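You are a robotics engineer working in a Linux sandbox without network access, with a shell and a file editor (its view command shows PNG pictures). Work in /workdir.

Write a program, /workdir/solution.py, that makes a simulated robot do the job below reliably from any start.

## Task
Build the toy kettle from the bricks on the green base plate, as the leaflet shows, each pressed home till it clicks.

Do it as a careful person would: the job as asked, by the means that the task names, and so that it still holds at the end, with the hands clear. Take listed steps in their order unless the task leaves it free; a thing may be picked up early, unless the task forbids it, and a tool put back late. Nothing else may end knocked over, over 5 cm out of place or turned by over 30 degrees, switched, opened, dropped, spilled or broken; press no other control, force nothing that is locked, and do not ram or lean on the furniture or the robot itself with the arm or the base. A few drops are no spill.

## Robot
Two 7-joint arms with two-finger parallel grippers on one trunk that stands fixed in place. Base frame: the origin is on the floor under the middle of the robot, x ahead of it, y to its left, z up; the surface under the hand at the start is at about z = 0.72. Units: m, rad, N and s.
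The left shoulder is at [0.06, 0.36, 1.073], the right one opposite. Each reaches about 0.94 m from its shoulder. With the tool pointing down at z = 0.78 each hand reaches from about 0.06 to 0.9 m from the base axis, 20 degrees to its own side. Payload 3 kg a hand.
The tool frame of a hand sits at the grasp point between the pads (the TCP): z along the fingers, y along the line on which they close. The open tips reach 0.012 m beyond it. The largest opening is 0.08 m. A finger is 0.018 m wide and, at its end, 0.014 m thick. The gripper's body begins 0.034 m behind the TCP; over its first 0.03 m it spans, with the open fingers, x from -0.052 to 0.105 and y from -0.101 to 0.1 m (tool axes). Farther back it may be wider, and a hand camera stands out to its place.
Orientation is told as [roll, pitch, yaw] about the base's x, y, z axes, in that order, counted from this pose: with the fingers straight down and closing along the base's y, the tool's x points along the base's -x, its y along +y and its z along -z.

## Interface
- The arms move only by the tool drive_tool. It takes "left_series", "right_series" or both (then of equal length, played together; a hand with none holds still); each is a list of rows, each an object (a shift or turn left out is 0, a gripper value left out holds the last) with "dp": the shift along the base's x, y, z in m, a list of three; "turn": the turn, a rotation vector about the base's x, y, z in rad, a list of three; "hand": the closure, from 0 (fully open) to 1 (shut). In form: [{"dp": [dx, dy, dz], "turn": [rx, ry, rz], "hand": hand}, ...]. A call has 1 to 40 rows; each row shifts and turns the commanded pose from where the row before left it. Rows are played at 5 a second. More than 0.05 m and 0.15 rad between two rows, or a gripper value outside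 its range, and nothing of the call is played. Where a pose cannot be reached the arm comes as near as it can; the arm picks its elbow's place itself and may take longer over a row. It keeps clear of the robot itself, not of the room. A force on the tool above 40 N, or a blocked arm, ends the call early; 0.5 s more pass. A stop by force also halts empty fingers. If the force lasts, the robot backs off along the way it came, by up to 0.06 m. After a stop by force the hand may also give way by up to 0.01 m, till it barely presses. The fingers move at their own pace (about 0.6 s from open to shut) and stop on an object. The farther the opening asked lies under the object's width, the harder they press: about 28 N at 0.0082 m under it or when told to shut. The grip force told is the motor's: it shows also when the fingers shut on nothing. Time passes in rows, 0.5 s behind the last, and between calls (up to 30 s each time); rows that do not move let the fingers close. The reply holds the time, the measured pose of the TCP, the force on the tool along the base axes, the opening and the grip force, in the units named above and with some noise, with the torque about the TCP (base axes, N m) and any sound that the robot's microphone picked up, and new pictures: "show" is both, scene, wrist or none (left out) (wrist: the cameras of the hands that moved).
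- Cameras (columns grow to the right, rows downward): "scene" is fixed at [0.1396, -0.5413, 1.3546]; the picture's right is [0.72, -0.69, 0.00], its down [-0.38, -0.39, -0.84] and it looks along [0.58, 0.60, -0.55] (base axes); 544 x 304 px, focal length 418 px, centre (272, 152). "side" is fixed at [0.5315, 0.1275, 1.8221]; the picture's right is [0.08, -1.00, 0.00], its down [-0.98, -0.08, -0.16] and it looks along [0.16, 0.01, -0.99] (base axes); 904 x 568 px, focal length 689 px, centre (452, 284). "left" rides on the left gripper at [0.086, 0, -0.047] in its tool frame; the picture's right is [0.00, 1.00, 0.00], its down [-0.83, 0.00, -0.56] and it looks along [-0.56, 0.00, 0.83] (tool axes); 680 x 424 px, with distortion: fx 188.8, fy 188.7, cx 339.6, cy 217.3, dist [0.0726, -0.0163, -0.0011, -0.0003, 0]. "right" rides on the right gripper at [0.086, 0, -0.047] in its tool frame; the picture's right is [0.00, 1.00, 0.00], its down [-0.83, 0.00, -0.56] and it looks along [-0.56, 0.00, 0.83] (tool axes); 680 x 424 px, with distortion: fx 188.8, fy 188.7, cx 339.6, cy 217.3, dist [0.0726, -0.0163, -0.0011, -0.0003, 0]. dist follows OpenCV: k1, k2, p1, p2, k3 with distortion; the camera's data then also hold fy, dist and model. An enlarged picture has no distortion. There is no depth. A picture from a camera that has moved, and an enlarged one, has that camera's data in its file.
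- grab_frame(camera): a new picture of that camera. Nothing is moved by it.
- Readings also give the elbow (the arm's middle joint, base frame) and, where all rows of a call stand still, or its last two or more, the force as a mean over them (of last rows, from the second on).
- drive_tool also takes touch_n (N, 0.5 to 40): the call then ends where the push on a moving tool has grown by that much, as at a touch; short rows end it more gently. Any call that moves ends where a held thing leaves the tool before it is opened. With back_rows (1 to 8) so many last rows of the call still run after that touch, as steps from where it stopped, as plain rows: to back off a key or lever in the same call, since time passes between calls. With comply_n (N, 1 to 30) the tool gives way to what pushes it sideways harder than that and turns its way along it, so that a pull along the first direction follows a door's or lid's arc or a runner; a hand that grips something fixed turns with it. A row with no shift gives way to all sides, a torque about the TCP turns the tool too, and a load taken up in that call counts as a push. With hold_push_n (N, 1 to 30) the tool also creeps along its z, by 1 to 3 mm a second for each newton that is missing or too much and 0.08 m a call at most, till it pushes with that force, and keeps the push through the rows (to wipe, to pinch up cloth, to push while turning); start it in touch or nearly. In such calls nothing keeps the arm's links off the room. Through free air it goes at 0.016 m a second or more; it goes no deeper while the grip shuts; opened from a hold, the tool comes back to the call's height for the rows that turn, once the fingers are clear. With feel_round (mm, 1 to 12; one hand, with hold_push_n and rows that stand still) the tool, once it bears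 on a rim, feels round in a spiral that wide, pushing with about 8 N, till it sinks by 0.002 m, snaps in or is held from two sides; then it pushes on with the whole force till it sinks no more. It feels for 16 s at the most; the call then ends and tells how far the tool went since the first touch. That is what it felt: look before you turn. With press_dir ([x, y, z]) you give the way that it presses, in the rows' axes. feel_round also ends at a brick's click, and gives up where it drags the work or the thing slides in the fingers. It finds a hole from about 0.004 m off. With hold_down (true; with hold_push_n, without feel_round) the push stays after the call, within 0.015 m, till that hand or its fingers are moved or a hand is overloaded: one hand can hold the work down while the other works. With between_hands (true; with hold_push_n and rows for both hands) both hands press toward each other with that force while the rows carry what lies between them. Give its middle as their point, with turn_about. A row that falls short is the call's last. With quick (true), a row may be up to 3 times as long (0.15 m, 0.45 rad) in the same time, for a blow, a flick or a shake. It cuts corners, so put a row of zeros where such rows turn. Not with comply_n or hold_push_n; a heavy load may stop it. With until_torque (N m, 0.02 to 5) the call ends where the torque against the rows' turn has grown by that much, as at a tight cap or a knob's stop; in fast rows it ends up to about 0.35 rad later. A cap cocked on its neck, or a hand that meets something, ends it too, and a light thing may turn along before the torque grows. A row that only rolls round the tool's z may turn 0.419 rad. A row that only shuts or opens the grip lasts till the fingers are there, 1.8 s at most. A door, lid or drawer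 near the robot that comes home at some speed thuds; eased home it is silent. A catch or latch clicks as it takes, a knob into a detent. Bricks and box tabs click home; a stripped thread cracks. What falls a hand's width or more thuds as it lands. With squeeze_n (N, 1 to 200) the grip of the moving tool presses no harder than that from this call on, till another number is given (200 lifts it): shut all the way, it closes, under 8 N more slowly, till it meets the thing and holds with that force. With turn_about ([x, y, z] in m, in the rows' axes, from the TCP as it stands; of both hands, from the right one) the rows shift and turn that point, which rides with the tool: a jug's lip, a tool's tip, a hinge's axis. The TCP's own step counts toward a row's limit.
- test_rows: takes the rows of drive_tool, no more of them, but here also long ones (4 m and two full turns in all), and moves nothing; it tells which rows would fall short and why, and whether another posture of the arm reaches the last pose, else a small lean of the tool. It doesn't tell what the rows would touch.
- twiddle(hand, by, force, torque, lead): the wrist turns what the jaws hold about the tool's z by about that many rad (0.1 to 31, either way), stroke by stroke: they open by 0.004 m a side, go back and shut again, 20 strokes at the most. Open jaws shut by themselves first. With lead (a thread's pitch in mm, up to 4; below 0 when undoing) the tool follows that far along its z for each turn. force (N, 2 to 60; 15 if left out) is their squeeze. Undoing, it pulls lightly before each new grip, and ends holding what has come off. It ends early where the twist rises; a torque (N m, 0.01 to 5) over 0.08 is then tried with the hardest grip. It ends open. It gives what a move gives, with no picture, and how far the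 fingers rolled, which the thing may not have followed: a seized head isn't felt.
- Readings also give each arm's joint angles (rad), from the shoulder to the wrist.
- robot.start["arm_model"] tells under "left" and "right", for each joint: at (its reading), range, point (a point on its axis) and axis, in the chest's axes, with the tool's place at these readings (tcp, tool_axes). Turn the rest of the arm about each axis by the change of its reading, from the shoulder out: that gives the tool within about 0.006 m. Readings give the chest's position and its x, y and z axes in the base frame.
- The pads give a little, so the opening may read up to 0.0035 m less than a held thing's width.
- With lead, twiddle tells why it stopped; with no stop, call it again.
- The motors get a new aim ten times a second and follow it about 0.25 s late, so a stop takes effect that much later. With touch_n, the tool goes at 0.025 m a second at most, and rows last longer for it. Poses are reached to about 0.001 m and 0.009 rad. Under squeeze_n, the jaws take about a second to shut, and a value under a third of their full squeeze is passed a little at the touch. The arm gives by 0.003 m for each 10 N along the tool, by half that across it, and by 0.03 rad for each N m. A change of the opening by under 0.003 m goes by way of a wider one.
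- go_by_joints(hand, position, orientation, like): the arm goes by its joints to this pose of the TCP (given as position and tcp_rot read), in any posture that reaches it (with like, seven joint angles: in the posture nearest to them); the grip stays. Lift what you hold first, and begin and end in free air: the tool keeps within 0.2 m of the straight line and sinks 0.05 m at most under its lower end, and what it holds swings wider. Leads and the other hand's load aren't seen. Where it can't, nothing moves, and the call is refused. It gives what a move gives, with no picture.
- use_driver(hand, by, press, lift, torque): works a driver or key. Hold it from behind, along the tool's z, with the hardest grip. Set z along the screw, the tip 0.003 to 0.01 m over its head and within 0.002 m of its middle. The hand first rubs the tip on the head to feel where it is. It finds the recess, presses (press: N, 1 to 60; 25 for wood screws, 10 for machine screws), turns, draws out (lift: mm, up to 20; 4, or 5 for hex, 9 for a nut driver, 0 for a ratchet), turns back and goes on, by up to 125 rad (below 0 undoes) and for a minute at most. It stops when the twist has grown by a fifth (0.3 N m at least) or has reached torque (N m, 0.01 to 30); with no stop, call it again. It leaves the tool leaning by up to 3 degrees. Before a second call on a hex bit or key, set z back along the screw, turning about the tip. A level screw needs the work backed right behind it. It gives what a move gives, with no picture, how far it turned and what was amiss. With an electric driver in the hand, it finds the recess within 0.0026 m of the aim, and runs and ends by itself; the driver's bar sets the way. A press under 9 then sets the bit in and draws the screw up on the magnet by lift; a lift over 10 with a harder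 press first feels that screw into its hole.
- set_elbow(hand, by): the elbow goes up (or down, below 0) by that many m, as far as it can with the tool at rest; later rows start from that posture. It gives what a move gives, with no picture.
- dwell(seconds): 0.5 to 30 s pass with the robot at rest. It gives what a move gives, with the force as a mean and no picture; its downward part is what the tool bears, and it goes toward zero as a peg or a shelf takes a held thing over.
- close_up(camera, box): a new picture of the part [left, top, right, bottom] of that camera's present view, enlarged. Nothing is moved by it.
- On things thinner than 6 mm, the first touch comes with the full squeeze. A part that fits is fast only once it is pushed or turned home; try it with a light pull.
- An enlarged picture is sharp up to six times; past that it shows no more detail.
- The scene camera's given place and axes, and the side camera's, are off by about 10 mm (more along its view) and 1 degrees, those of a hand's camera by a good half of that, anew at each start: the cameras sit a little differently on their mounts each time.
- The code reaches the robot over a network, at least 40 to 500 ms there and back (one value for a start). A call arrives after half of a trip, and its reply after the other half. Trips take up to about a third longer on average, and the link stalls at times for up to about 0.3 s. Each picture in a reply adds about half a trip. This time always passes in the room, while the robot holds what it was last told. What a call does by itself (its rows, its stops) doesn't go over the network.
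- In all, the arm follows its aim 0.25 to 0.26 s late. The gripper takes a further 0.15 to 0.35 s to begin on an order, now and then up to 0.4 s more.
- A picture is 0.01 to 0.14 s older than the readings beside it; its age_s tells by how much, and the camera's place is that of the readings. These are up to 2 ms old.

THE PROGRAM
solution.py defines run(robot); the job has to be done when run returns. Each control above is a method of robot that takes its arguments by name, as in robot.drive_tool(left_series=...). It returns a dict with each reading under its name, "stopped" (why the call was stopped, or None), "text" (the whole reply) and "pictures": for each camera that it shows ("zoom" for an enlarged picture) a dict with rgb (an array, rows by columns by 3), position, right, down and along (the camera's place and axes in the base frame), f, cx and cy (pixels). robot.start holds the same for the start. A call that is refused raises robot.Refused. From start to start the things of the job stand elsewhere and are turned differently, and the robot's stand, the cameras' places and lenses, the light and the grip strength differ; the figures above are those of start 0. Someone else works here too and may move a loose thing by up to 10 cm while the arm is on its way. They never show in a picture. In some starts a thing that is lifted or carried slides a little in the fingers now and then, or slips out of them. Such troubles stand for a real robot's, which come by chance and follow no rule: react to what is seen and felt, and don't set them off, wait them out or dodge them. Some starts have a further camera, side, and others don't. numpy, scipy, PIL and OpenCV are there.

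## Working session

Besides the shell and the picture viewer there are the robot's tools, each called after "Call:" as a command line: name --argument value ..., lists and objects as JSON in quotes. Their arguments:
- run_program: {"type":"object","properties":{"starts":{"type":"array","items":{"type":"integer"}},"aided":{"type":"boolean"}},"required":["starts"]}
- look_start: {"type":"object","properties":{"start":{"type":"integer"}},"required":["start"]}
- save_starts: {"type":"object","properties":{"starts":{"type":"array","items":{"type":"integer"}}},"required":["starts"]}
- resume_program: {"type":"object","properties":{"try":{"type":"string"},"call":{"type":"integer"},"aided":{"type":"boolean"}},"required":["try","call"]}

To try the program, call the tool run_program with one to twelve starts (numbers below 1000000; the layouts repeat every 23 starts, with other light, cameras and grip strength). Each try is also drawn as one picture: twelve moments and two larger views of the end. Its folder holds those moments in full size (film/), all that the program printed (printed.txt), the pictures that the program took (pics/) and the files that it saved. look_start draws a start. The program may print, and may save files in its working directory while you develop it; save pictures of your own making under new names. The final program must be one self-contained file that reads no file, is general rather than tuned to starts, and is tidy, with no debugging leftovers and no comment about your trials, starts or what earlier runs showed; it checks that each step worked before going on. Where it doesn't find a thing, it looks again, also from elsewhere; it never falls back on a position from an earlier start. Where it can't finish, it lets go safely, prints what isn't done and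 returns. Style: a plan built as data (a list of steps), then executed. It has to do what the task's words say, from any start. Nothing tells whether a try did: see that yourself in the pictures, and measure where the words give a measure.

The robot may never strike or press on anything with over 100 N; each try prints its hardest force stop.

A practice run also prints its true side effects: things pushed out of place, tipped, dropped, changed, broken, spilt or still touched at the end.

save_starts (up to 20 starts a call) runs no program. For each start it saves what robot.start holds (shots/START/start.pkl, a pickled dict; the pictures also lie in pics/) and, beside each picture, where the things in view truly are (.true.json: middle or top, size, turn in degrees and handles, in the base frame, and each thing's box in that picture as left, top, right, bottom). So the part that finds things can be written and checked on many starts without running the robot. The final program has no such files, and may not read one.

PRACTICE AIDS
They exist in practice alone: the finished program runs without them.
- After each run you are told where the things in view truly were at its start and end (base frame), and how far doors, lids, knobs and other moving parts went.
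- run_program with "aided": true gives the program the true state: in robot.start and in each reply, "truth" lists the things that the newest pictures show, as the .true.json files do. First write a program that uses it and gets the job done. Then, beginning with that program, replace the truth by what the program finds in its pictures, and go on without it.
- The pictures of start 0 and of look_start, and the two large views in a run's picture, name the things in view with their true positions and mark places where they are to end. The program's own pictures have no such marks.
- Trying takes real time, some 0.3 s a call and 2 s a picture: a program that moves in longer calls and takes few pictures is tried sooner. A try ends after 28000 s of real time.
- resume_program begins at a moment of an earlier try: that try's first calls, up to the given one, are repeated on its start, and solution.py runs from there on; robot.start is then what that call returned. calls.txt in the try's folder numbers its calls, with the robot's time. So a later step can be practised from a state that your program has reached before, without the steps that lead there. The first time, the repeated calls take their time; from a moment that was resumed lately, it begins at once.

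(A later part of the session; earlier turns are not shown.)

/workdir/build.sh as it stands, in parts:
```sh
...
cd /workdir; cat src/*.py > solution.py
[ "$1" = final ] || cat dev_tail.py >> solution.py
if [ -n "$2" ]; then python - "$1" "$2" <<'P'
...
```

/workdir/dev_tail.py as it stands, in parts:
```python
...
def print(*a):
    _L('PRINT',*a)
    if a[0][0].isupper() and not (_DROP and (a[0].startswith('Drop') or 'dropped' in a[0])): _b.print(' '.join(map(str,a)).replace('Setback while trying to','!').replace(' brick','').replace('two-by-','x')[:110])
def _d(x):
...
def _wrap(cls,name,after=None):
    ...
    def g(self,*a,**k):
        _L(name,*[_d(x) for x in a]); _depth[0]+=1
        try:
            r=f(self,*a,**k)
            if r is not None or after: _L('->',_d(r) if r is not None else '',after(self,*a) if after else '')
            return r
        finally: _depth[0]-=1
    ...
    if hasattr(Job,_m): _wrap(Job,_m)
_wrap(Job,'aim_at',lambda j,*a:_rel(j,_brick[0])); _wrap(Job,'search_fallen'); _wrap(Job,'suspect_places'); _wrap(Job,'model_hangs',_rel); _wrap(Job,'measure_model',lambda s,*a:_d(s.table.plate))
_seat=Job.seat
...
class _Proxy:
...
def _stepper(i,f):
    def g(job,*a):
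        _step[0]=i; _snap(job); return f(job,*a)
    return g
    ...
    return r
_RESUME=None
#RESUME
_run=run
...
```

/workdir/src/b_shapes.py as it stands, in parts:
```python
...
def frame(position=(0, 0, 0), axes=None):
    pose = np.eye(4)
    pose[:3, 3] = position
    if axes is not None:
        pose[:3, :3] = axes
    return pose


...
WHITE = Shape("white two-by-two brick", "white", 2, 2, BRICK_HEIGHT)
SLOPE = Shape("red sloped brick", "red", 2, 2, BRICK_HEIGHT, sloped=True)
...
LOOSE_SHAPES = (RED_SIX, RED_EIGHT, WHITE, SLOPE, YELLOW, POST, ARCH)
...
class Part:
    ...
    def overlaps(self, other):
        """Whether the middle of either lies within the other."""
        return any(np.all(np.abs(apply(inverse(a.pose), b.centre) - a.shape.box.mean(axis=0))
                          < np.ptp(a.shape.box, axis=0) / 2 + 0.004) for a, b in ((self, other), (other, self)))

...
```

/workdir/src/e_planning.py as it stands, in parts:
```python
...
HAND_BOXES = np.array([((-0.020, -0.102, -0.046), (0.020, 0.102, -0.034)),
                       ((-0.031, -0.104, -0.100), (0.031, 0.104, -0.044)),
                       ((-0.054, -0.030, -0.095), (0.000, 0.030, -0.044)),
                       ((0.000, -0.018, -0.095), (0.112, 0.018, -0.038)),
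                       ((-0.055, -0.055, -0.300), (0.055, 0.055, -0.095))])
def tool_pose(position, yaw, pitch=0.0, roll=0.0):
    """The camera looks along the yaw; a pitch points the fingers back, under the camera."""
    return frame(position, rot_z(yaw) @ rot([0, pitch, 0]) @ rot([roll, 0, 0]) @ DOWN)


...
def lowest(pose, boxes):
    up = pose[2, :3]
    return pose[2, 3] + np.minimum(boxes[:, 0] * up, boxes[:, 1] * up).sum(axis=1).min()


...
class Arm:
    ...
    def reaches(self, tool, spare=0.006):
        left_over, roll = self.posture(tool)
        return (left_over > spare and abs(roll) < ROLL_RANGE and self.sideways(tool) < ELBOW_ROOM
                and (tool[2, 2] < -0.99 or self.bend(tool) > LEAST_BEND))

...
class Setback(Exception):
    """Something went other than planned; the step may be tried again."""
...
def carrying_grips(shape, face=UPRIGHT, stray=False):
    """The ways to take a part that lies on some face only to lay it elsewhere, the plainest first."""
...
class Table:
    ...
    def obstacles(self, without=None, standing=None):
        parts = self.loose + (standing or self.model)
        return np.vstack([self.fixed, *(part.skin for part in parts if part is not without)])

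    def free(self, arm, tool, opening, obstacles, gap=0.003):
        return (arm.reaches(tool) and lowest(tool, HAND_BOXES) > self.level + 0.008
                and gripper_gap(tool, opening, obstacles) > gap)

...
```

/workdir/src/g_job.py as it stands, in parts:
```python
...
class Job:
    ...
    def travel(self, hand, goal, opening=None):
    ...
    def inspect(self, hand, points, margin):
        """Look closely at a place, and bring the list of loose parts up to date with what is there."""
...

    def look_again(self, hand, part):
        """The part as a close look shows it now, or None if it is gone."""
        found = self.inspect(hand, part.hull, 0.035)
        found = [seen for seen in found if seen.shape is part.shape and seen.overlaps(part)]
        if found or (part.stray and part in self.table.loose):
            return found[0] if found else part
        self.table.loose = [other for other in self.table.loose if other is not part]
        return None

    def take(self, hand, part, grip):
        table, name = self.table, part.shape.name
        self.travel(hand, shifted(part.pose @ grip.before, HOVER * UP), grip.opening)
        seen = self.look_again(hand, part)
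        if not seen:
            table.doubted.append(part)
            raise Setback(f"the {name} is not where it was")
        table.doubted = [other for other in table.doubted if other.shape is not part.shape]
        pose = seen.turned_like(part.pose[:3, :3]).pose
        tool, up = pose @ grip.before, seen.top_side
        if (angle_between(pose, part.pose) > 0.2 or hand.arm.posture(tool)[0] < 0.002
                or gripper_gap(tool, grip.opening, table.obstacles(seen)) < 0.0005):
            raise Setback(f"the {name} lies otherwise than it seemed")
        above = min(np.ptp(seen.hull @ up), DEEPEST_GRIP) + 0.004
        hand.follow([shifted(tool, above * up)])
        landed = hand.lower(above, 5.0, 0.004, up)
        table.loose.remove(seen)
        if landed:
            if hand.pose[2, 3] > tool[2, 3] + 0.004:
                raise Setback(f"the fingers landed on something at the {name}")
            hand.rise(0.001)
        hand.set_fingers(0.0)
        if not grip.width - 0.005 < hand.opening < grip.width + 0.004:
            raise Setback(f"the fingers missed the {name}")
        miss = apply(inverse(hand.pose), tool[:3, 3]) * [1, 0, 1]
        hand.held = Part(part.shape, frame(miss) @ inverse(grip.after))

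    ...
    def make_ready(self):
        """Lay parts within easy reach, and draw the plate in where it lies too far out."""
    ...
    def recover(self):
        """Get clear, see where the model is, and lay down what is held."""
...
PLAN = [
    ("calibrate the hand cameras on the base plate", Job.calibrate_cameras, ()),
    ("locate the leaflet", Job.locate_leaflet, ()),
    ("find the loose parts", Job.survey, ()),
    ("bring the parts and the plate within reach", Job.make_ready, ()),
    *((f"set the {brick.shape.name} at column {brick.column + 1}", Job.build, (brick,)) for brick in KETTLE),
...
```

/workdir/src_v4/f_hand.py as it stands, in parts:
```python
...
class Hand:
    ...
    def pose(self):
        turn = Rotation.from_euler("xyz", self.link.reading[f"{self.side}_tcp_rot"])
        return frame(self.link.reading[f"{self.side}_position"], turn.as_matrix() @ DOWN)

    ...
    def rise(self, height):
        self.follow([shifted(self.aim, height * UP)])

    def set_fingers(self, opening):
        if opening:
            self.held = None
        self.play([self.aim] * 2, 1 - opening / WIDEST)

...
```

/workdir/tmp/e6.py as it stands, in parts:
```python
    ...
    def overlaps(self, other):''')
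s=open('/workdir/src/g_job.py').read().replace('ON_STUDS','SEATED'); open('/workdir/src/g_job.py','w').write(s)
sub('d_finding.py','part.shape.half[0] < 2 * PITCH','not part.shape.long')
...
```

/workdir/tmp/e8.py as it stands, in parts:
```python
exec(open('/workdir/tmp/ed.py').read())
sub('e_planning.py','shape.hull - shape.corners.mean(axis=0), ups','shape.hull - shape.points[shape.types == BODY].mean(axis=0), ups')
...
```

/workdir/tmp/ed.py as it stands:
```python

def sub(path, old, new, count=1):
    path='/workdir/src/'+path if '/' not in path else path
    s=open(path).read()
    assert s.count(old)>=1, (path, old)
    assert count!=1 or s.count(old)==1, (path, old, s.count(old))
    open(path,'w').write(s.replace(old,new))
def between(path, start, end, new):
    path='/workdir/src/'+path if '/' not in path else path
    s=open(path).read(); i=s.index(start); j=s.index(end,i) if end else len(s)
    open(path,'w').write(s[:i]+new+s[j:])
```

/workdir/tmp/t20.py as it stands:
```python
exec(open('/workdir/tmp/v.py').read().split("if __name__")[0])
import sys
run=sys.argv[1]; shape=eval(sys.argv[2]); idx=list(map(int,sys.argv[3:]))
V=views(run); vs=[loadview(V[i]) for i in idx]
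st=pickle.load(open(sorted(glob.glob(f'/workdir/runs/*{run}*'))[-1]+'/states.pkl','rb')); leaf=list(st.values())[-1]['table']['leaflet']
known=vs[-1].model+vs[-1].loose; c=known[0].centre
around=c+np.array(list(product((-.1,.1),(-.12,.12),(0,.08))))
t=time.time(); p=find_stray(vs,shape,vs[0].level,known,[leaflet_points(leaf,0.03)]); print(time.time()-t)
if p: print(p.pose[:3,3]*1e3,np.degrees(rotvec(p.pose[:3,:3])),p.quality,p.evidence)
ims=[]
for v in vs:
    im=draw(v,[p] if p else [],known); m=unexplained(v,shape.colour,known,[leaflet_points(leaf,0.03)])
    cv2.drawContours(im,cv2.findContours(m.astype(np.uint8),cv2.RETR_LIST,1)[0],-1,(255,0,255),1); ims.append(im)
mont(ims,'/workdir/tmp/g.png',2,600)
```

View /workdir/tmp/g.png

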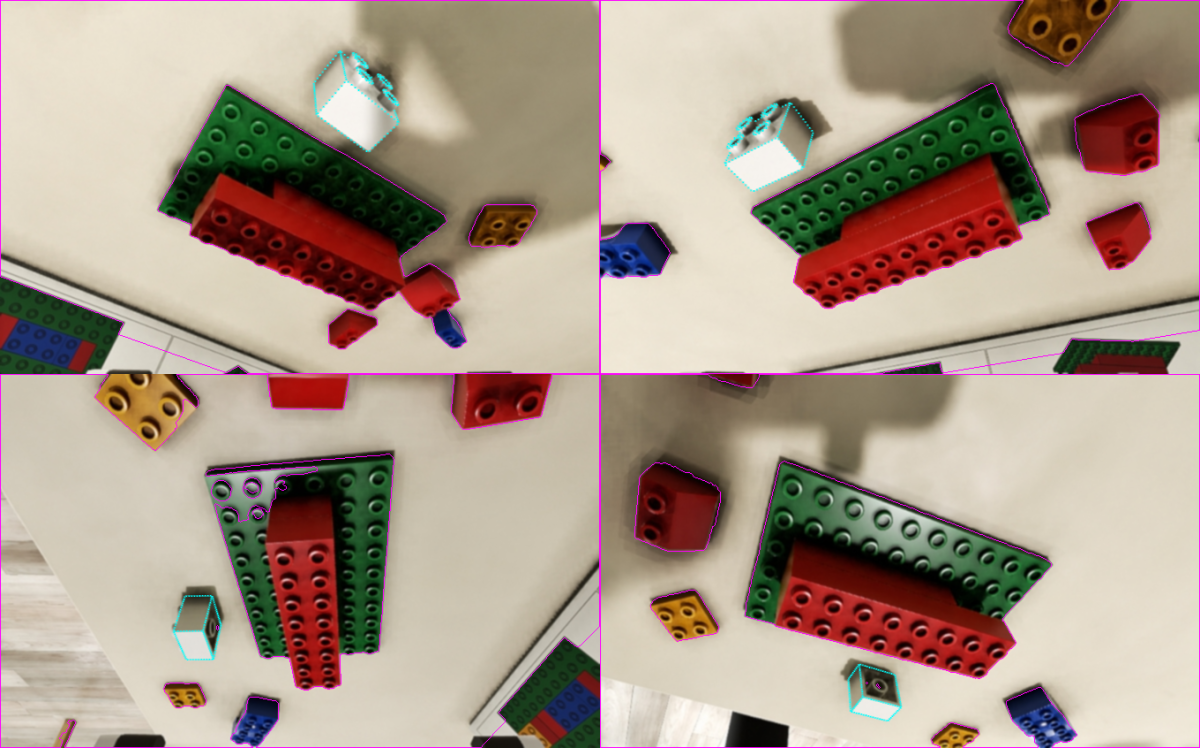

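```bash
cd /workdir; cat > tmp/e9.py <<'E'
exec(open('/workdir/tmp/ed.py').read())
between('g_job.py','    def look_again(','    def take(','''    def look_again(self, hand, part):
        """The part as a close look shows it now, or None if it is not seen so."""
        table = self.table
        found = [seen for seen in self.inspect(hand, part.hull, 0.035) if seen.shape is part.shape and seen.overlaps(part)]
        if found or (part.stray and part in table.loose):
            return found[0] if found else part
        table.loose = [other for other in table.loose if other is not part]
        table.doubted.append(part)
        return None

''')
sub('g_job.py','''            table.doubted.append(part)
            raise Setback(f"the {name} is not where it was")''','''            raise Setback(f"the {name} is not where it was")''')
s=open('dev_tail.py').read()
s=s.replace("_RESUME=None\n","""_TUMBLE=0
def _tumble(job):
    t=job.table; g=np.random.default_rng(int(abs(t.level)*1e9)%100000); h=job.left
    for k in range(_TUMBLE):
        job.make_ready(); cand=[(p,gr) for p in t.loose for gr in carrying_grips(p.shape)[:4] if t.free(h.arm,p.pose@gr.before,gr.opening,t.obstacles(p))]
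        shp=LOOSE_SHAPES[(int(abs(t.level)*1e9)+2*k)%7] if g.random()<0.75 else SLOPE
        cand=[c for c in cand if c[0].shape is shp] or cand; p,gr=cand[0]; job.take(h,p,gr)
        pts=cKDTree(t.obstacles()[:,:2]); xy=max(product(np.arange(.68,.79,.02),np.arange(.15,.4,.02)),key=lambda s:pts.query(s)[0])
        for _ in range(200):
            T=tool_pose([*xy,t.level+0.11],g.uniform(0,7),g.uniform(0.9,1.3)*(not p.shape.long),g.uniform(.95,1.15)*p.shape.long*g.choice([-1,1]))
            if h.arm.reaches(T,0.02) and T[1,2]>0.3 and lowest(T,HAND_BOXES)>t.level+0.035: break
        job.travel(h,T); h.set_fingers(0.07); h.rise(0.08); print(f'Drop tumble {p.shape.name}'); t.doubted.append(Part(p.shape,frame([*xy,t.level]))) if p.shape is WHITE else 0
        for a in range(5):
            try:
                if a: job.recover()
                job.make_ready(); _b.print(f'ok {p.shape.name[:12]} t{job.link.reading["t"]:.0f}'); break
            except Setback as e: print(f'Setback {e}')
        else: _b.print('FAILED',p.shape.name); return
if _TUMBLE: del PLAN[4:]; PLAN.append(('tumble',_stepper(4,_tumble),()))
_RESUME=None
""")
s=s.replace("_DROP and (a[0]","(_DROP or _TUMBLE) and (a[0]").replace("_wrap(Job,'suspect_places');","")
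open('dev_tail.py','w').write(s)
E
python tmp/e9.py; ./build.sh; python tmp/t20.py 027_start71 WHITE 102 103 104 105 & python tmp/t20.py 027_start72 WHITE 138 139 140 145; wait; cat > tmp/sum.sh <<'E'
#!/bin/bash
# tmp/sum.sh RUN: key lines of a log
W=260 ./L $1 $2 $3 | grep -E "PRINT [A-Z]|STRAY| take | lay |END|Error|force on|blocked" | sed -E 's/PRINT //; s/Setback while trying to/!/; s/two-by-/x/g; s/ brick//g' | cut -c1-${C:-170}
E
chmod +x tmp/sum.sh
```

```text
23.366395235061646
[732.36  61.45 768.51] [-0.03  0.14  1.13] 0.77292234 483.61835
29.60611653327942
```

View /workdir/tmp/g.png

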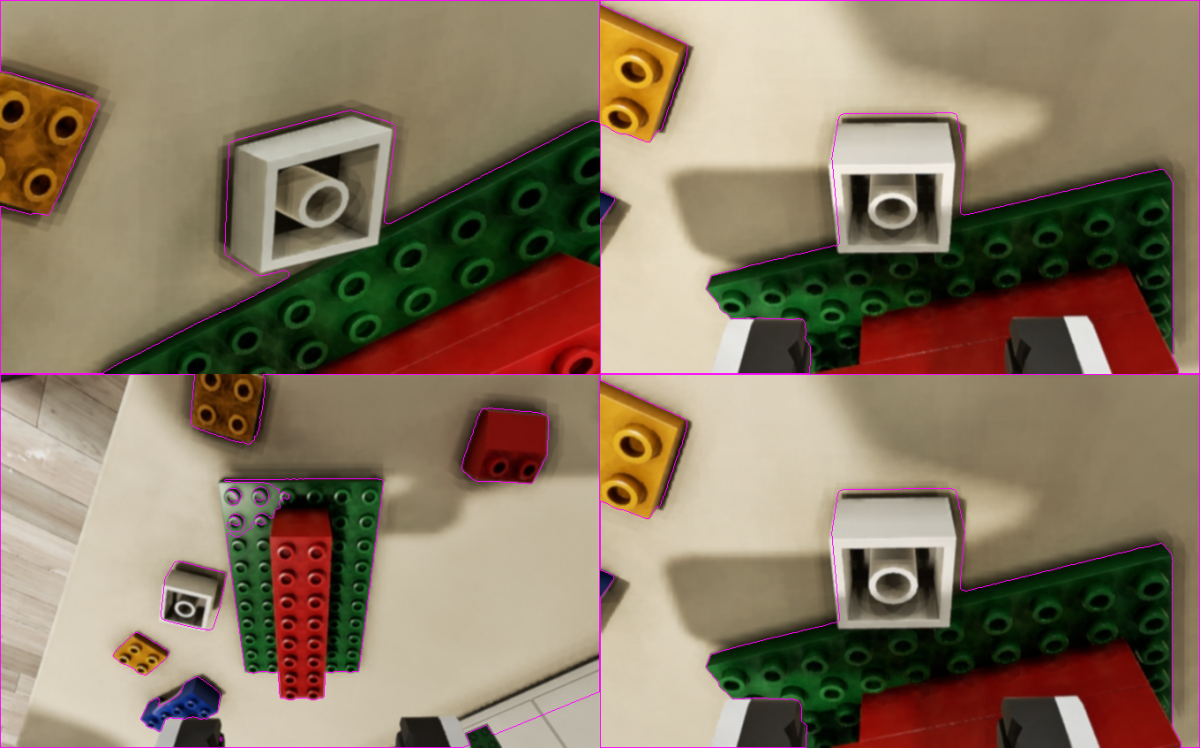

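```bash
cd /workdir && wc -l src/*.py dev_tail.py && cat build.sh && ls tmp | head -80
```

```text
    19 src/a_head.py
   245 src/b_shapes.py
   218 src/c_vision.py
   313 src/d_finding.py
   454 src/e_planning.py
   196 src/f_hand.py
   537 src/g_job.py
   191 dev_tail.py
  2173 total
#!/bin/bash
# ./build.sh [final | RUN CALL]
cd /workdir; cat src/*.py > solution.py
[ "$1" = final ] || cat dev_tail.py >> solution.py
if [ -n "$2" ]; then python - "$1" "$2" <<'P'
import sys,glob,pickle,base64
d=sorted(glob.glob(f'runs/*{sys.argv[1]}*'))[-1]; n=int(sys.argv[2]); st=pickle.load(open(d+'/states.pkl','rb'))[n]
s=open('solution.py').read().replace('#RESUME','_RESUME=%r'%base64.b64encode(pickle.dumps((n,st))).decode())
open('solution.py','w').write(s); print(d,n,'step',st['step'])
P
fi
python -c "import ast;ast.parse(open('/workdir/solution.py').read())"
a.py
cal.pkl
data.py
e1.py
e2.py
e3.py
e4.py
e5.py
e6.py
e7.py
e8.py
e9.py
ed.py
g.png
g1.png
g2.png
ik.py
kin.py
l1.png
l2.png
mont.py
o1.txt
o2.txt
scene0.png
scene1.png
side0.png
side1.png
sum.sh
t1.py
t10.py
t11.py
t2.py
t20.py
t21.py
t22.py
t23.py
t24.py
t2b.py
t3.py
t4.py
t5.py
t6.out
t6.py
t7.py
t8.py
t9.py
v.py
vis.py
vv.py
```

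```bash
cd /workdir && cat src/a_head.py src/b_shapes.py
```

```text
"""Build the toy kettle of the leaflet on the green base plate.

The hand cameras find the parts by fitting their known shapes to the pictures. Parts
that the building hand cannot take as they lie are first laid within its reach. Each
part is then set on its studs, felt into them and pressed until it clicks.
"""
from collections import Counter
from contextlib import suppress
from dataclasses import dataclass, field, replace
from functools import cache, reduce
from itertools import islice, product

import cv2
import numpy as np
from scipy.ndimage import gaussian_filter1d
from scipy.optimize import least_squares
from scipy.spatial import ConvexHull, cKDTree
from scipy.spatial.transform import Rotation

# ---------------------------------------------------------------------------- geometry

UP = np.array([0.0, 0.0, 1.0])


def rot(vector):
    return Rotation.from_rotvec(vector).as_matrix()


def rotvec(matrix):
    return Rotation.from_matrix(matrix).as_rotvec()


def rot_z(angle):
    c, s = np.cos(angle), np.sin(angle)
    return np.array([[c, -s, 0.0], [s, c, 0.0], [0.0, 0.0, 1.0]])


def frame(position=(0, 0, 0), axes=None):
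    pose = np.eye(4)
    pose[:3, 3] = position
    if axes is not None:
        pose[:3, :3] = axes
    return pose


def inverse(pose):
    return frame(-pose[:3, :3].T @ pose[:3, 3], pose[:3, :3].T)


def apply(pose, points):
    return np.asarray(points) @ pose[:3, :3].T + pose[:3, 3]


def shifted(pose, shift):
    return frame(pose[:3, 3] + shift, pose[:3, :3])


def difference(pose, other):
    """The shift and the turn that lead from the other pose to this one."""
    return np.r_[pose[:3, 3] - other[:3, 3], rotvec(pose[:3, :3] @ other[:3, :3].T)]


def heading(pose):
    return np.arctan2(pose[1, 0], pose[0, 0])


def angle_between(pose, other):
    return np.linalg.norm(difference(pose, other)[3:])


def levelled(pose, height):
    return frame([*pose[:2, 3], height], rot_z(heading(pose)))


def wrap(angle):
    return (angle + np.pi) % (2 * np.pi) - np.pi


def unit(vector):
    return vector / np.maximum(np.linalg.norm(vector, axis=-1, keepdims=True), 1e-12)


def ramp(value, low, high):
    return np.clip((value - low) / (high - low), 0.0, 1.0)


# ---------------------------------------------------------------------------- the parts

PITCH = 0.016
BRICK_HEIGHT = 0.0192
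PLATE_HEIGHT = 0.0064
STUD_HEIGHT = 0.0042
STUD_RADIUS = 0.00467
HOLE_RADIUS = 0.00293
SIDE_PLAY = 0.0002
TOE_HEIGHT = 0.0067
ARCH_HEIGHT = 0.013

BODY, RIM, HOLE = range(3)
UPRIGHT, ON_LEFT, ON_RIGHT, ON_FRONT, ON_BACK, ON_STUDS, ON_SLOPE = range(7)
LIES = [(0, 0, 0), (-90, 0, 0), (90, 0, 0), (0, 90, 0), (0, -90, 0), (180, 0, 0), (0, 139, 0)]


class Shape:
    """A prism with studs. Its origin is the middle of its underside, x is its length."""

    def __init__(self, name, colour, length, width, height, sloped=False, arched=False):
        self.name, self.colour, self.height, self.sloped = name, colour, height, sloped
        self.half = a, b = length * PITCH / 2 - SIDE_PLAY, width * PITCH / 2 - SIDE_PLAY
        self.symmetry = 1 if sloped else 4 if length == width else 2
        columns = (np.arange(length) - (length - 1) / 2) * PITCH
        rows = (np.arange(width) - (width - 1) / 2) * PITCH
        self.studs = np.array(list(product(columns[:1] if sloped else columns, rows)))
        top = [(a, TOE_HEIGHT), (0, height)] if sloped else [(a, height)]
        profile = np.array([(x, 0, z) for x, z in [(-a, 0), (a, 0), *top, (-a, height)]])
        following = np.roll(profile, -1, axis=0)
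        across = np.array([0.0, 1.0, 0.0])
        outward = unit(np.cross(across, following - profile))
        self.normals = np.vstack([outward, across, -across])
        self.offsets = np.r_[np.sum(outward * profile, axis=1), b, b]
        self.corners = np.vstack([profile + b * across, profile - b * across])
        self.box = np.array([[-a, -b, 0], [a, b, height + STUD_HEIGHT]])

        samples = []
        for i, (start, end) in enumerate(zip(profile, following)):
            lines = [(start - b * across, start + b * across, outward[i - 1])]
            lines += [(start + s * b * across, end + s * b * across, s * across) for s in (1, -1)]
            for p, q, other in lines:
                count = max(2, round(np.linalg.norm(q - p) / 0.002))
                for point in p + np.outer((np.arange(count) + 0.5) / count, q - p):
                    if not (arched and abs(point[0]) < PITCH and point[2] < ARCH_HEIGHT):
                        samples.append((point, unit(q - p), outward[i], other, BODY))
        angles = (np.arange(14) + 0.5) * 2 * np.pi / 14
        spokes = np.c_[np.cos(angles), np.sin(angles), 0 * angles]
        self.tops = np.c_[self.studs, np.full(len(self.studs), height + STUD_HEIGHT)]
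        for top, spoke in product(self.tops, spokes):
            samples.append((top + STUD_RADIUS * spoke, np.cross(UP, spoke), UP, spoke, RIM))
            samples.append((top + HOLE_RADIUS * spoke, np.cross(UP, spoke), UP, spoke, HOLE))
        self.points, self.tangents, self.faces, self.flanks, self.types = map(np.array, zip(*samples))
        self.hull = np.vstack([self.corners, self.points[self.types == RIM]])
        self.extremes = np.vstack([self.corners, self.hull[ConvexHull(self.hull).vertices][::2]])
        self.skin = np.vstack([self.corners, self.points[self.types == BODY][::2], self.points[self.types == RIM][::3]])
        self.long = length > 4
        self.lies = rot(np.radians(LIES if sloped else LIES[:ON_SLOPE]))

    def lying(self, face):
        """Its pose as it lies on one of its faces over the origin, and the room that it then takes."""
        turned = self.hull @ self.lies[face].T
        low, size = turned.min(axis=0), np.ptp(turned, axis=0)
        return frame(-low - size * [0.5, 0.5, 0], self.lies[face]), size

    def hides(self, points, eye):
        """Which of the points (in this shape's frame) it hides from the eye."""
        rays = eye - points
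        slack = self.offsets - 0.0003 - points @ self.normals.T
        rate = rays @ self.normals.T
        cross = slack / np.where(np.abs(rate) < 1e-12, 1e-12, rate)
        enter = np.where(rate < -1e-12, cross, 0.0).max(axis=1)
        leave = np.where(rate >= -1e-12, cross, 1.0).min(axis=1)
        hidden = np.maximum(enter, 0.0) < leave
        top = self.height + STUD_HEIGHT - 0.0003
        low = np.flatnonzero(~hidden & (points[:, 2] < top) & (rays[:, 2] > 1e-6))
        start, ray = points[low], rays[low]
        first = np.maximum(0.0, (self.height - start[:, 2]) / ray[:, 2])[:, None]
        last = ((top - start[:, 2]) / ray[:, 2])[:, None]
        to_stud = self.studs[None] - start[:, None, :2]
        flat = ray[:, None, :2]
        along = np.clip(np.sum(to_stud * flat, axis=2) / (np.sum(flat ** 2, axis=2) + 1e-12), first, last)
        hidden[low] = (np.linalg.norm(to_stud - along[..., None] * flat, axis=2) < STUD_RADIUS).any(axis=1)
        return hidden


BASE = Shape("green base plate", "green", 10, 6, PLATE_HEIGHT)
RED_SIX = Shape("red two-by-six brick", "red", 6, 2, BRICK_HEIGHT)
RED_EIGHT = Shape("red two-by-eight brick", "red", 8, 2, BRICK_HEIGHT)
WHITE = Shape("white two-by-two brick", "white", 2, 2, BRICK_HEIGHT)
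SLOPE = Shape("red sloped brick", "red", 2, 2, BRICK_HEIGHT, sloped=True)
YELLOW = Shape("yellow two-by-two plate", "yellow", 2, 2, PLATE_HEIGHT)
POST = Shape("blue one-by-two brick", "blue", 1, 2, BRICK_HEIGHT)
ARCH = Shape("blue arch brick", "blue", 4, 2, BRICK_HEIGHT, arched=True)
LOOSE_SHAPES = (RED_SIX, RED_EIGHT, WHITE, SLOPE, YELLOW, POST, ARCH)


@dataclass(eq=False)
class Part:
    shape: Shape
    pose: np.ndarray
    quality: float = 0.0        # the share of its edges that a fit found
    evidence: float = 0.0       # the edge samples found, less those missed
    stray: bool = False         # it does not simply stand on the table

    @property
    def centre(self):
        return apply(self.pose, self.shape.box.mean(axis=0))

    @property
    def hull(self):
        return apply(self.pose, self.shape.hull)

    @property
    def skin(self):
        return apply(self.pose, self.shape.skin)

    @property
    def face(self):
        """The face on which it most nearly lies."""
        return int(np.argmax(self.shape.lies[:, 2] @ self.pose[2, :3]))

    @property
    def top_side(self):
        return self.pose[:3, :3] @ self.shape.lies[self.face, 2]

    def overlaps(self, other):
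        """Whether the middle of either lies within the other."""
        return any(np.all(np.abs(apply(inverse(a.pose), b.centre) - a.shape.box.mean(axis=0))
                          < np.ptp(a.shape.box, axis=0) / 2 + 0.004) for a, b in ((self, other), (other, self)))

    def enters(self, other, depth):
        """Whether it reaches that deep into the other's body."""
        points = apply(inverse(other.pose) @ self.pose, self.shape.points)
        return np.all(points @ other.shape.normals.T < other.shape.offsets - depth, axis=1).any()

    def turned_like(self, axes):
        """The same part, described by that of its symmetric poses that is nearest to these axes."""
        turns = (rot_z(2 * np.pi * turn / self.shape.symmetry) for turn in range(self.shape.symmetry))
        turn = max(turns, key=lambda turn: np.sum(self.pose[:3, :3] @ turn * axes))
        return replace(self, pose=self.pose @ frame(axes=turn))


@dataclass(frozen=True)
class Brick:
    """A part's place in the model. Columns count along the base plate towards the spout."""
    shape: Shape
    column: int
    layer: int
    turned: bool = False
    tips: float = 0.003     # how far the fingertips stay over its underside
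    grip: float = 0.0       # where along its length it is pressed

    def on(self, plate):
        x = self.column * PITCH + self.shape.half[0] - BASE.half[0]
        z = PLATE_HEIGHT + self.layer * BRICK_HEIGHT
        return Part(self.shape, plate @ frame([x, 0, z], rot_z(np.pi * self.turned)))


KETTLE = [
    Brick(RED_SIX, column=1, layer=0, tips=0.007),
    Brick(RED_EIGHT, column=1, layer=1, grip=-PITCH),
    Brick(WHITE, column=3, layer=2),
    Brick(SLOPE, column=1, layer=2, turned=True),
    Brick(SLOPE, column=5, layer=2),
    Brick(YELLOW, column=3, layer=3, tips=0.0013),
    Brick(SLOPE, column=7, layer=2, turned=True),
    Brick(POST, column=2, layer=3, tips=0.008),
    Brick(POST, column=5, layer=3, tips=0.008),
    Brick(YELLOW, column=8, layer=3, tips=0.0013, grip=-0.007),
    Brick(ARCH, column=2, layer=4),
]


def model(plate, bricks):
    return [Part(BASE, plate), *(brick.on(plate) for brick in bricks)]
```

```bash
cd /workdir && cat src/c_vision.py
```

```text
# ---------------------------------------------------------------------------- seeing

HUES = {"red": (0, 16), "yellow": (39, 17), "green": (135, 40), "blue": (225, 28)}


class View:
    """An undistorted picture with its camera and the maps that the fits read."""

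    def __init__(self, picture, correction=np.eye(4), occluders=()):
        axes = np.column_stack([picture[key] for key in ("right", "down", "along")])
        self.given = frame(picture["position"], Rotation.from_matrix(axes).as_matrix())
        self.pose = self.given @ correction
        self.focal, self.middle = picture["f"], np.array([picture["cx"], picture["cy"]]) - 0.5
        self.occluders = occluders
        rgb = cv2.GaussianBlur(picture["rgb"].astype(np.float32), (0, 0), 0.7)
        self.size = np.array(rgb.shape[1::-1])
        coarse = rgb[::4, ::4].reshape(-1, 3)
        pale = (coarse.min(axis=1) > 0.6 * coarse.max(axis=1)) & (coarse.max(axis=1) < 250)
        tint = np.median(coarse[pale] / (coarse[pale].mean(axis=1, keepdims=True) + 1), axis=0) \
            if pale.sum() > 200 else np.ones(3)
        self.rgb = rgb
        hue, saturation, value = cv2.split(cv2.cvtColor((rgb / tint).astype(np.float32), cv2.COLOR_RGB2HSV))
        saturation = saturation * value / (value + 6)
        self.colours = {}
        for colour, (middle, width) in HUES.items():
            off = np.abs((hue - middle + 180) % 360 - 180)
            least = 0.30 if colour == "yellow" else 0.18
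            self.colours[colour] = ((1 - ramp(off, width, width + 6))
                                    * ramp(saturation, least, least + 0.25)).astype(np.float32)
        self.colours["white"] = np.clip(1 - sum(self.colours.values()), 0, 1)

    @property
    def eye(self):
        return self.pose[:3, 3]

    def project(self, points):
        local = apply(inverse(self.pose), points)
        return self.focal * local[..., :2] / np.maximum(local[..., 2:], 1e-3) + self.middle

    def rays(self, pixels):
        flat = (np.asarray(pixels, float) - self.middle) / self.focal
        return np.concatenate([flat, np.ones_like(flat[..., :1])], axis=-1) @ self.pose[:3, :3].T

    def on_level(self, pixels, height):
        rays = self.rays(pixels)
        return self.eye + rays * ((height - self.eye[2]) / np.minimum(rays[..., 2:], -1e-3))

    def scale(self, point):
        """Pixels to the metre at a point."""
        return self.focal / max(apply(inverse(self.pose), point)[2], 1e-3)

    def contains(self, pixels, margin=2):
        return np.all((pixels >= margin) & (pixels < self.size - 1 - margin), axis=-1)

    def sample(self, image, pixels):
        pixels = np.ascontiguousarray(pixels, dtype=np.float32)
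        return cv2.remap(image, pixels, None, cv2.INTER_LINEAR, borderMode=cv2.BORDER_REPLICATE)

    def silhouette(self, points, grow=0):
        mask = np.zeros(self.size[::-1], np.uint8)
        points = points[apply(inverse(self.pose), points)[:, 2] > 0.015]
        if len(points) < 3:
            return mask.astype(bool)
        hull = cv2.convexHull((self.project(points) * 8).round().astype(np.int32))
        cv2.fillConvexPoly(mask, hull, 1, shift=3)
        if grow:
            cv2.polylines(mask, [hull], True, 1, 2 * grow + 1, shift=3)
        return mask.astype(bool)

    def share(self, part):
        """How much of a part's outline is filled with its colour."""
        mask = self.silhouette(part.hull)
        return self.colours[part.shape.colour][mask].sum() / max(mask.sum(), 1)

    def shows(self, part, share, others=()):
        return np.mean(self.in_sight(apply(part.pose, part.shape.points[::3]), others)) >= share

    def in_sight(self, points, others):
        seen = self.contains(self.project(points), 4) & ~self.behind_gripper(points)
        for other in others:
            to_other = inverse(other.pose)
            seen[seen] = ~other.shape.hides(apply(to_other, points[seen]), apply(to_other, self.eye))
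        return seen

    def behind_gripper(self, points):
        hidden = np.zeros(len(points), bool)
        for pose, half in self.occluders:
            start = apply(inverse(pose), points)
            ray = apply(inverse(pose), self.eye) - start
            ray = np.where(np.abs(ray) < 1e-9, 1e-9, ray)
            near, far = (-half - start) / ray, (half - start) / ray
            enter, leave = np.minimum(near, far).max(axis=1), np.maximum(near, far).min(axis=1)
            hidden |= (enter < leave) & (leave > 0) & (enter < 1)
        return hidden


@dataclass
class Edges:
    """Visible edge samples of some parts, in the frame of the first of them."""
    points: np.ndarray
    tangents: np.ndarray
    outward: np.ndarray
    types: np.ndarray
    outline: np.ndarray
    colours: np.ndarray

    def __getitem__(self, chosen):
        return Edges(*(values[chosen] for values in vars(self).values()))

    def project(self, view, pose):
        """Their pixels, and unit normals that point away from the part or the hole."""
        points = apply(pose, self.points)
        pixels = view.project(points)
        along = unit(view.project(points + 1e-4 * self.tangents @ pose[:3, :3].T) - pixels)
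        away = view.project(points + 1e-4 * self.outward @ pose[:3, :3].T) - pixels
        normals = np.c_[-along[:, 1], along[:, 0]]
        return pixels, normals * np.where(np.sum(normals * away, axis=1) < 0, -1, 1)[:, None]


def visible_edges(view, parts, others=()):
    found = []
    for part in parts:
        shape = part.shape
        sight = unit(apply(inverse(part.pose), view.eye) - shape.points)
        face, flank = np.sum(sight * shape.faces, axis=1), np.sum(sight * shape.flanks, axis=1)
        body = shape.types == BODY
        seen = np.where(body, np.maximum(face, flank), face) > 0.1
        seen[seen] = view.in_sight(apply(part.pose, shape.points[seen]), (*parts, *others))
        outward = np.where(body[:, None], shape.faces + shape.flanks, shape.flanks)
        local = inverse(parts[0].pose) @ part.pose
        found.append((apply(local, shape.points[seen]), shape.tangents[seen] @ local[:3, :3].T,
                      outward[seen] @ local[:3, :3].T, shape.types[seen],
                      (body & (np.minimum(face, flank) < 0))[seen], np.full(seen.sum(), shape.colour)))
    return Edges(*(np.concatenate(column) for column in zip(*found)))


def edge_strengths(view, edges, pixels, normals, steps):
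    """How much the picture looks like each sample's kind of edge, at steps along its normal."""
    places = pixels[:, None] + normals[:, None] * steps[None, :, None]
    half = normals[:, None] * 0.8
    inner, outer = view.sample(view.rgb, places - half), view.sample(view.rgb, places + half)
    level = (inner + outer).max(axis=2).mean(axis=1, keepdims=True) / 2 + 25
    strength = np.linalg.norm(outer - inner, axis=2) / level
    holes = edges.types == HOLE
    strength[holes] *= ((outer - inner)[holes].sum(axis=2) > 0)
    for colour in set(edges.colours[edges.outline]) - {"white"}:
        own = edges.outline & (edges.colours == colour)
        inside = view.sample(view.colours[colour], places[own] - 2.5 * half[own])
        outside = view.sample(view.colours[colour], places[own] + 2.5 * half[own])
        strength[own] *= 0.15 + 1.85 * np.clip(inside - outside, 0, 1)
    return strength


def match_edges(view, edges, pose, reach):
    """For each sample: its pixel, its normal, the offset of the edge found and a weight."""
    pixels, normals = edges.project(view, pose)
    steps = np.linspace(-reach - 1, reach + 1, 2 * int(np.ceil((reach + 1) * 1.5)) + 1)
    strength = edge_strengths(view, edges, pixels, normals, steps)
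    inner = strength[:, 1:-1]
    peaks = (inner >= strength[:, :-2]) & (inner > strength[:, 2:])
    merit = np.where(peaks, inner * np.exp(-0.5 * (steps[1:-1] / (0.7 * reach)) ** 2), 0)
    best, row = merit.argmax(axis=1) + 1, np.arange(len(pixels))
    before, peak, after = (strength[row, best + i] for i in (-1, 0, 1))
    between = np.clip(0.5 * (before - after) / np.minimum(before - 2 * peak + after, -1e-6), -0.5, 0.5)
    offsets = steps[best] + between * (steps[1] - steps[0])
    weights = ramp(peak, 0.03, 0.2) * (merit.max(axis=1) > 0) * view.contains(pixels, 3)
    return pixels, normals, offsets, weights


ON_TABLE = np.array([0.02, 0.02, 0.0002, 0.001, 0.001, 0.5])
ANY_WAY = np.array([0.02, 0.02, 0.02, 0.1, 0.1, 0.5])


def edge_pulls(view, edges, pose, pivot, reach):
    """For each sample: how its pixel moves with a shift and a turn, its offset, its weight and its play."""
    span = max(reach * view.scale(pivot), 2.0)
    _, normals, offsets, weights = match_edges(view, edges, pose, span)
    points = apply(pose, edges.points)
    local = apply(inverse(view.pose), points)
    pull = np.c_[normals, -np.sum(normals * local[:, :2], axis=1) / local[:, 2]]
    pull = (pull * view.focal / local[:, 2:]) @ view.pose[:3, :3].T
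    return np.c_[pull, np.cross(points - pivot, pull)], offsets, weights, np.full(len(points), max(0.3 * span, 0.6))


def edges_found(view, edges, pose, pivot):
    tolerance = max(0.0004 * view.scale(pivot), 0.9)
    _, _, offsets, weights = match_edges(view, edges, pose, 2.5 * tolerance)
    return weights * (np.abs(offsets) < tolerance)


def fit(view, parts, others=(), freedom=ON_TABLE, axes=np.eye(3), reach=0.003, more_views=()):
    """Move a rigid group of parts until its edges lie on the picture's, and return the first part so moved.

    freedom holds the expected shifts and turns along and about the given axes.
    """
    first = parts[0]
    pose, total = first.pose, np.zeros(6)
    basis = np.kron(np.eye(2), axes) * freedom
    for turn, share in enumerate((1, 1, 0.7, 0.7, 0.5, 0.35, 0.25, 0.25)):
        if turn % 3 == 0:
            moved = [replace(part, pose=pose @ inverse(first.pose) @ part.pose) for part in parts]
            sights = [(each, visible_edges(each, moved, others)) for each in (view, *more_views)]
            sights = [(each, edges) for each, edges in sights if len(edges.points) >= 20]
            if not sights:
                return replace(first, quality=0.0, evidence=0.0)
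        pivot = apply(pose, first.shape.box.mean(axis=0))
        pulls = (edge_pulls(*sight, pose, pivot, reach * share) for sight in sights)
        jacobian, offsets, weights, play = map(np.concatenate, zip(*pulls))
        jacobian, step = jacobian @ basis, np.zeros(6)
        for _ in range(3):
            trust = weights / (1 + ((offsets - jacobian @ step) / play) ** 2) / 10
            step = np.linalg.solve(jacobian.T @ (trust[:, None] * jacobian) + np.eye(6),
                                   jacobian.T @ (trust * offsets) - total)
        total += step
        twist = basis @ step
        pose = frame(pivot + twist[:3], rot(twist[3:])) @ frame(-pivot) @ pose
    found = np.concatenate([edges_found(*sight, pose, pivot) for sight in sights])
    return replace(first, pose=pose, quality=found.mean(), evidence=np.sum(2 * found - 1))
```

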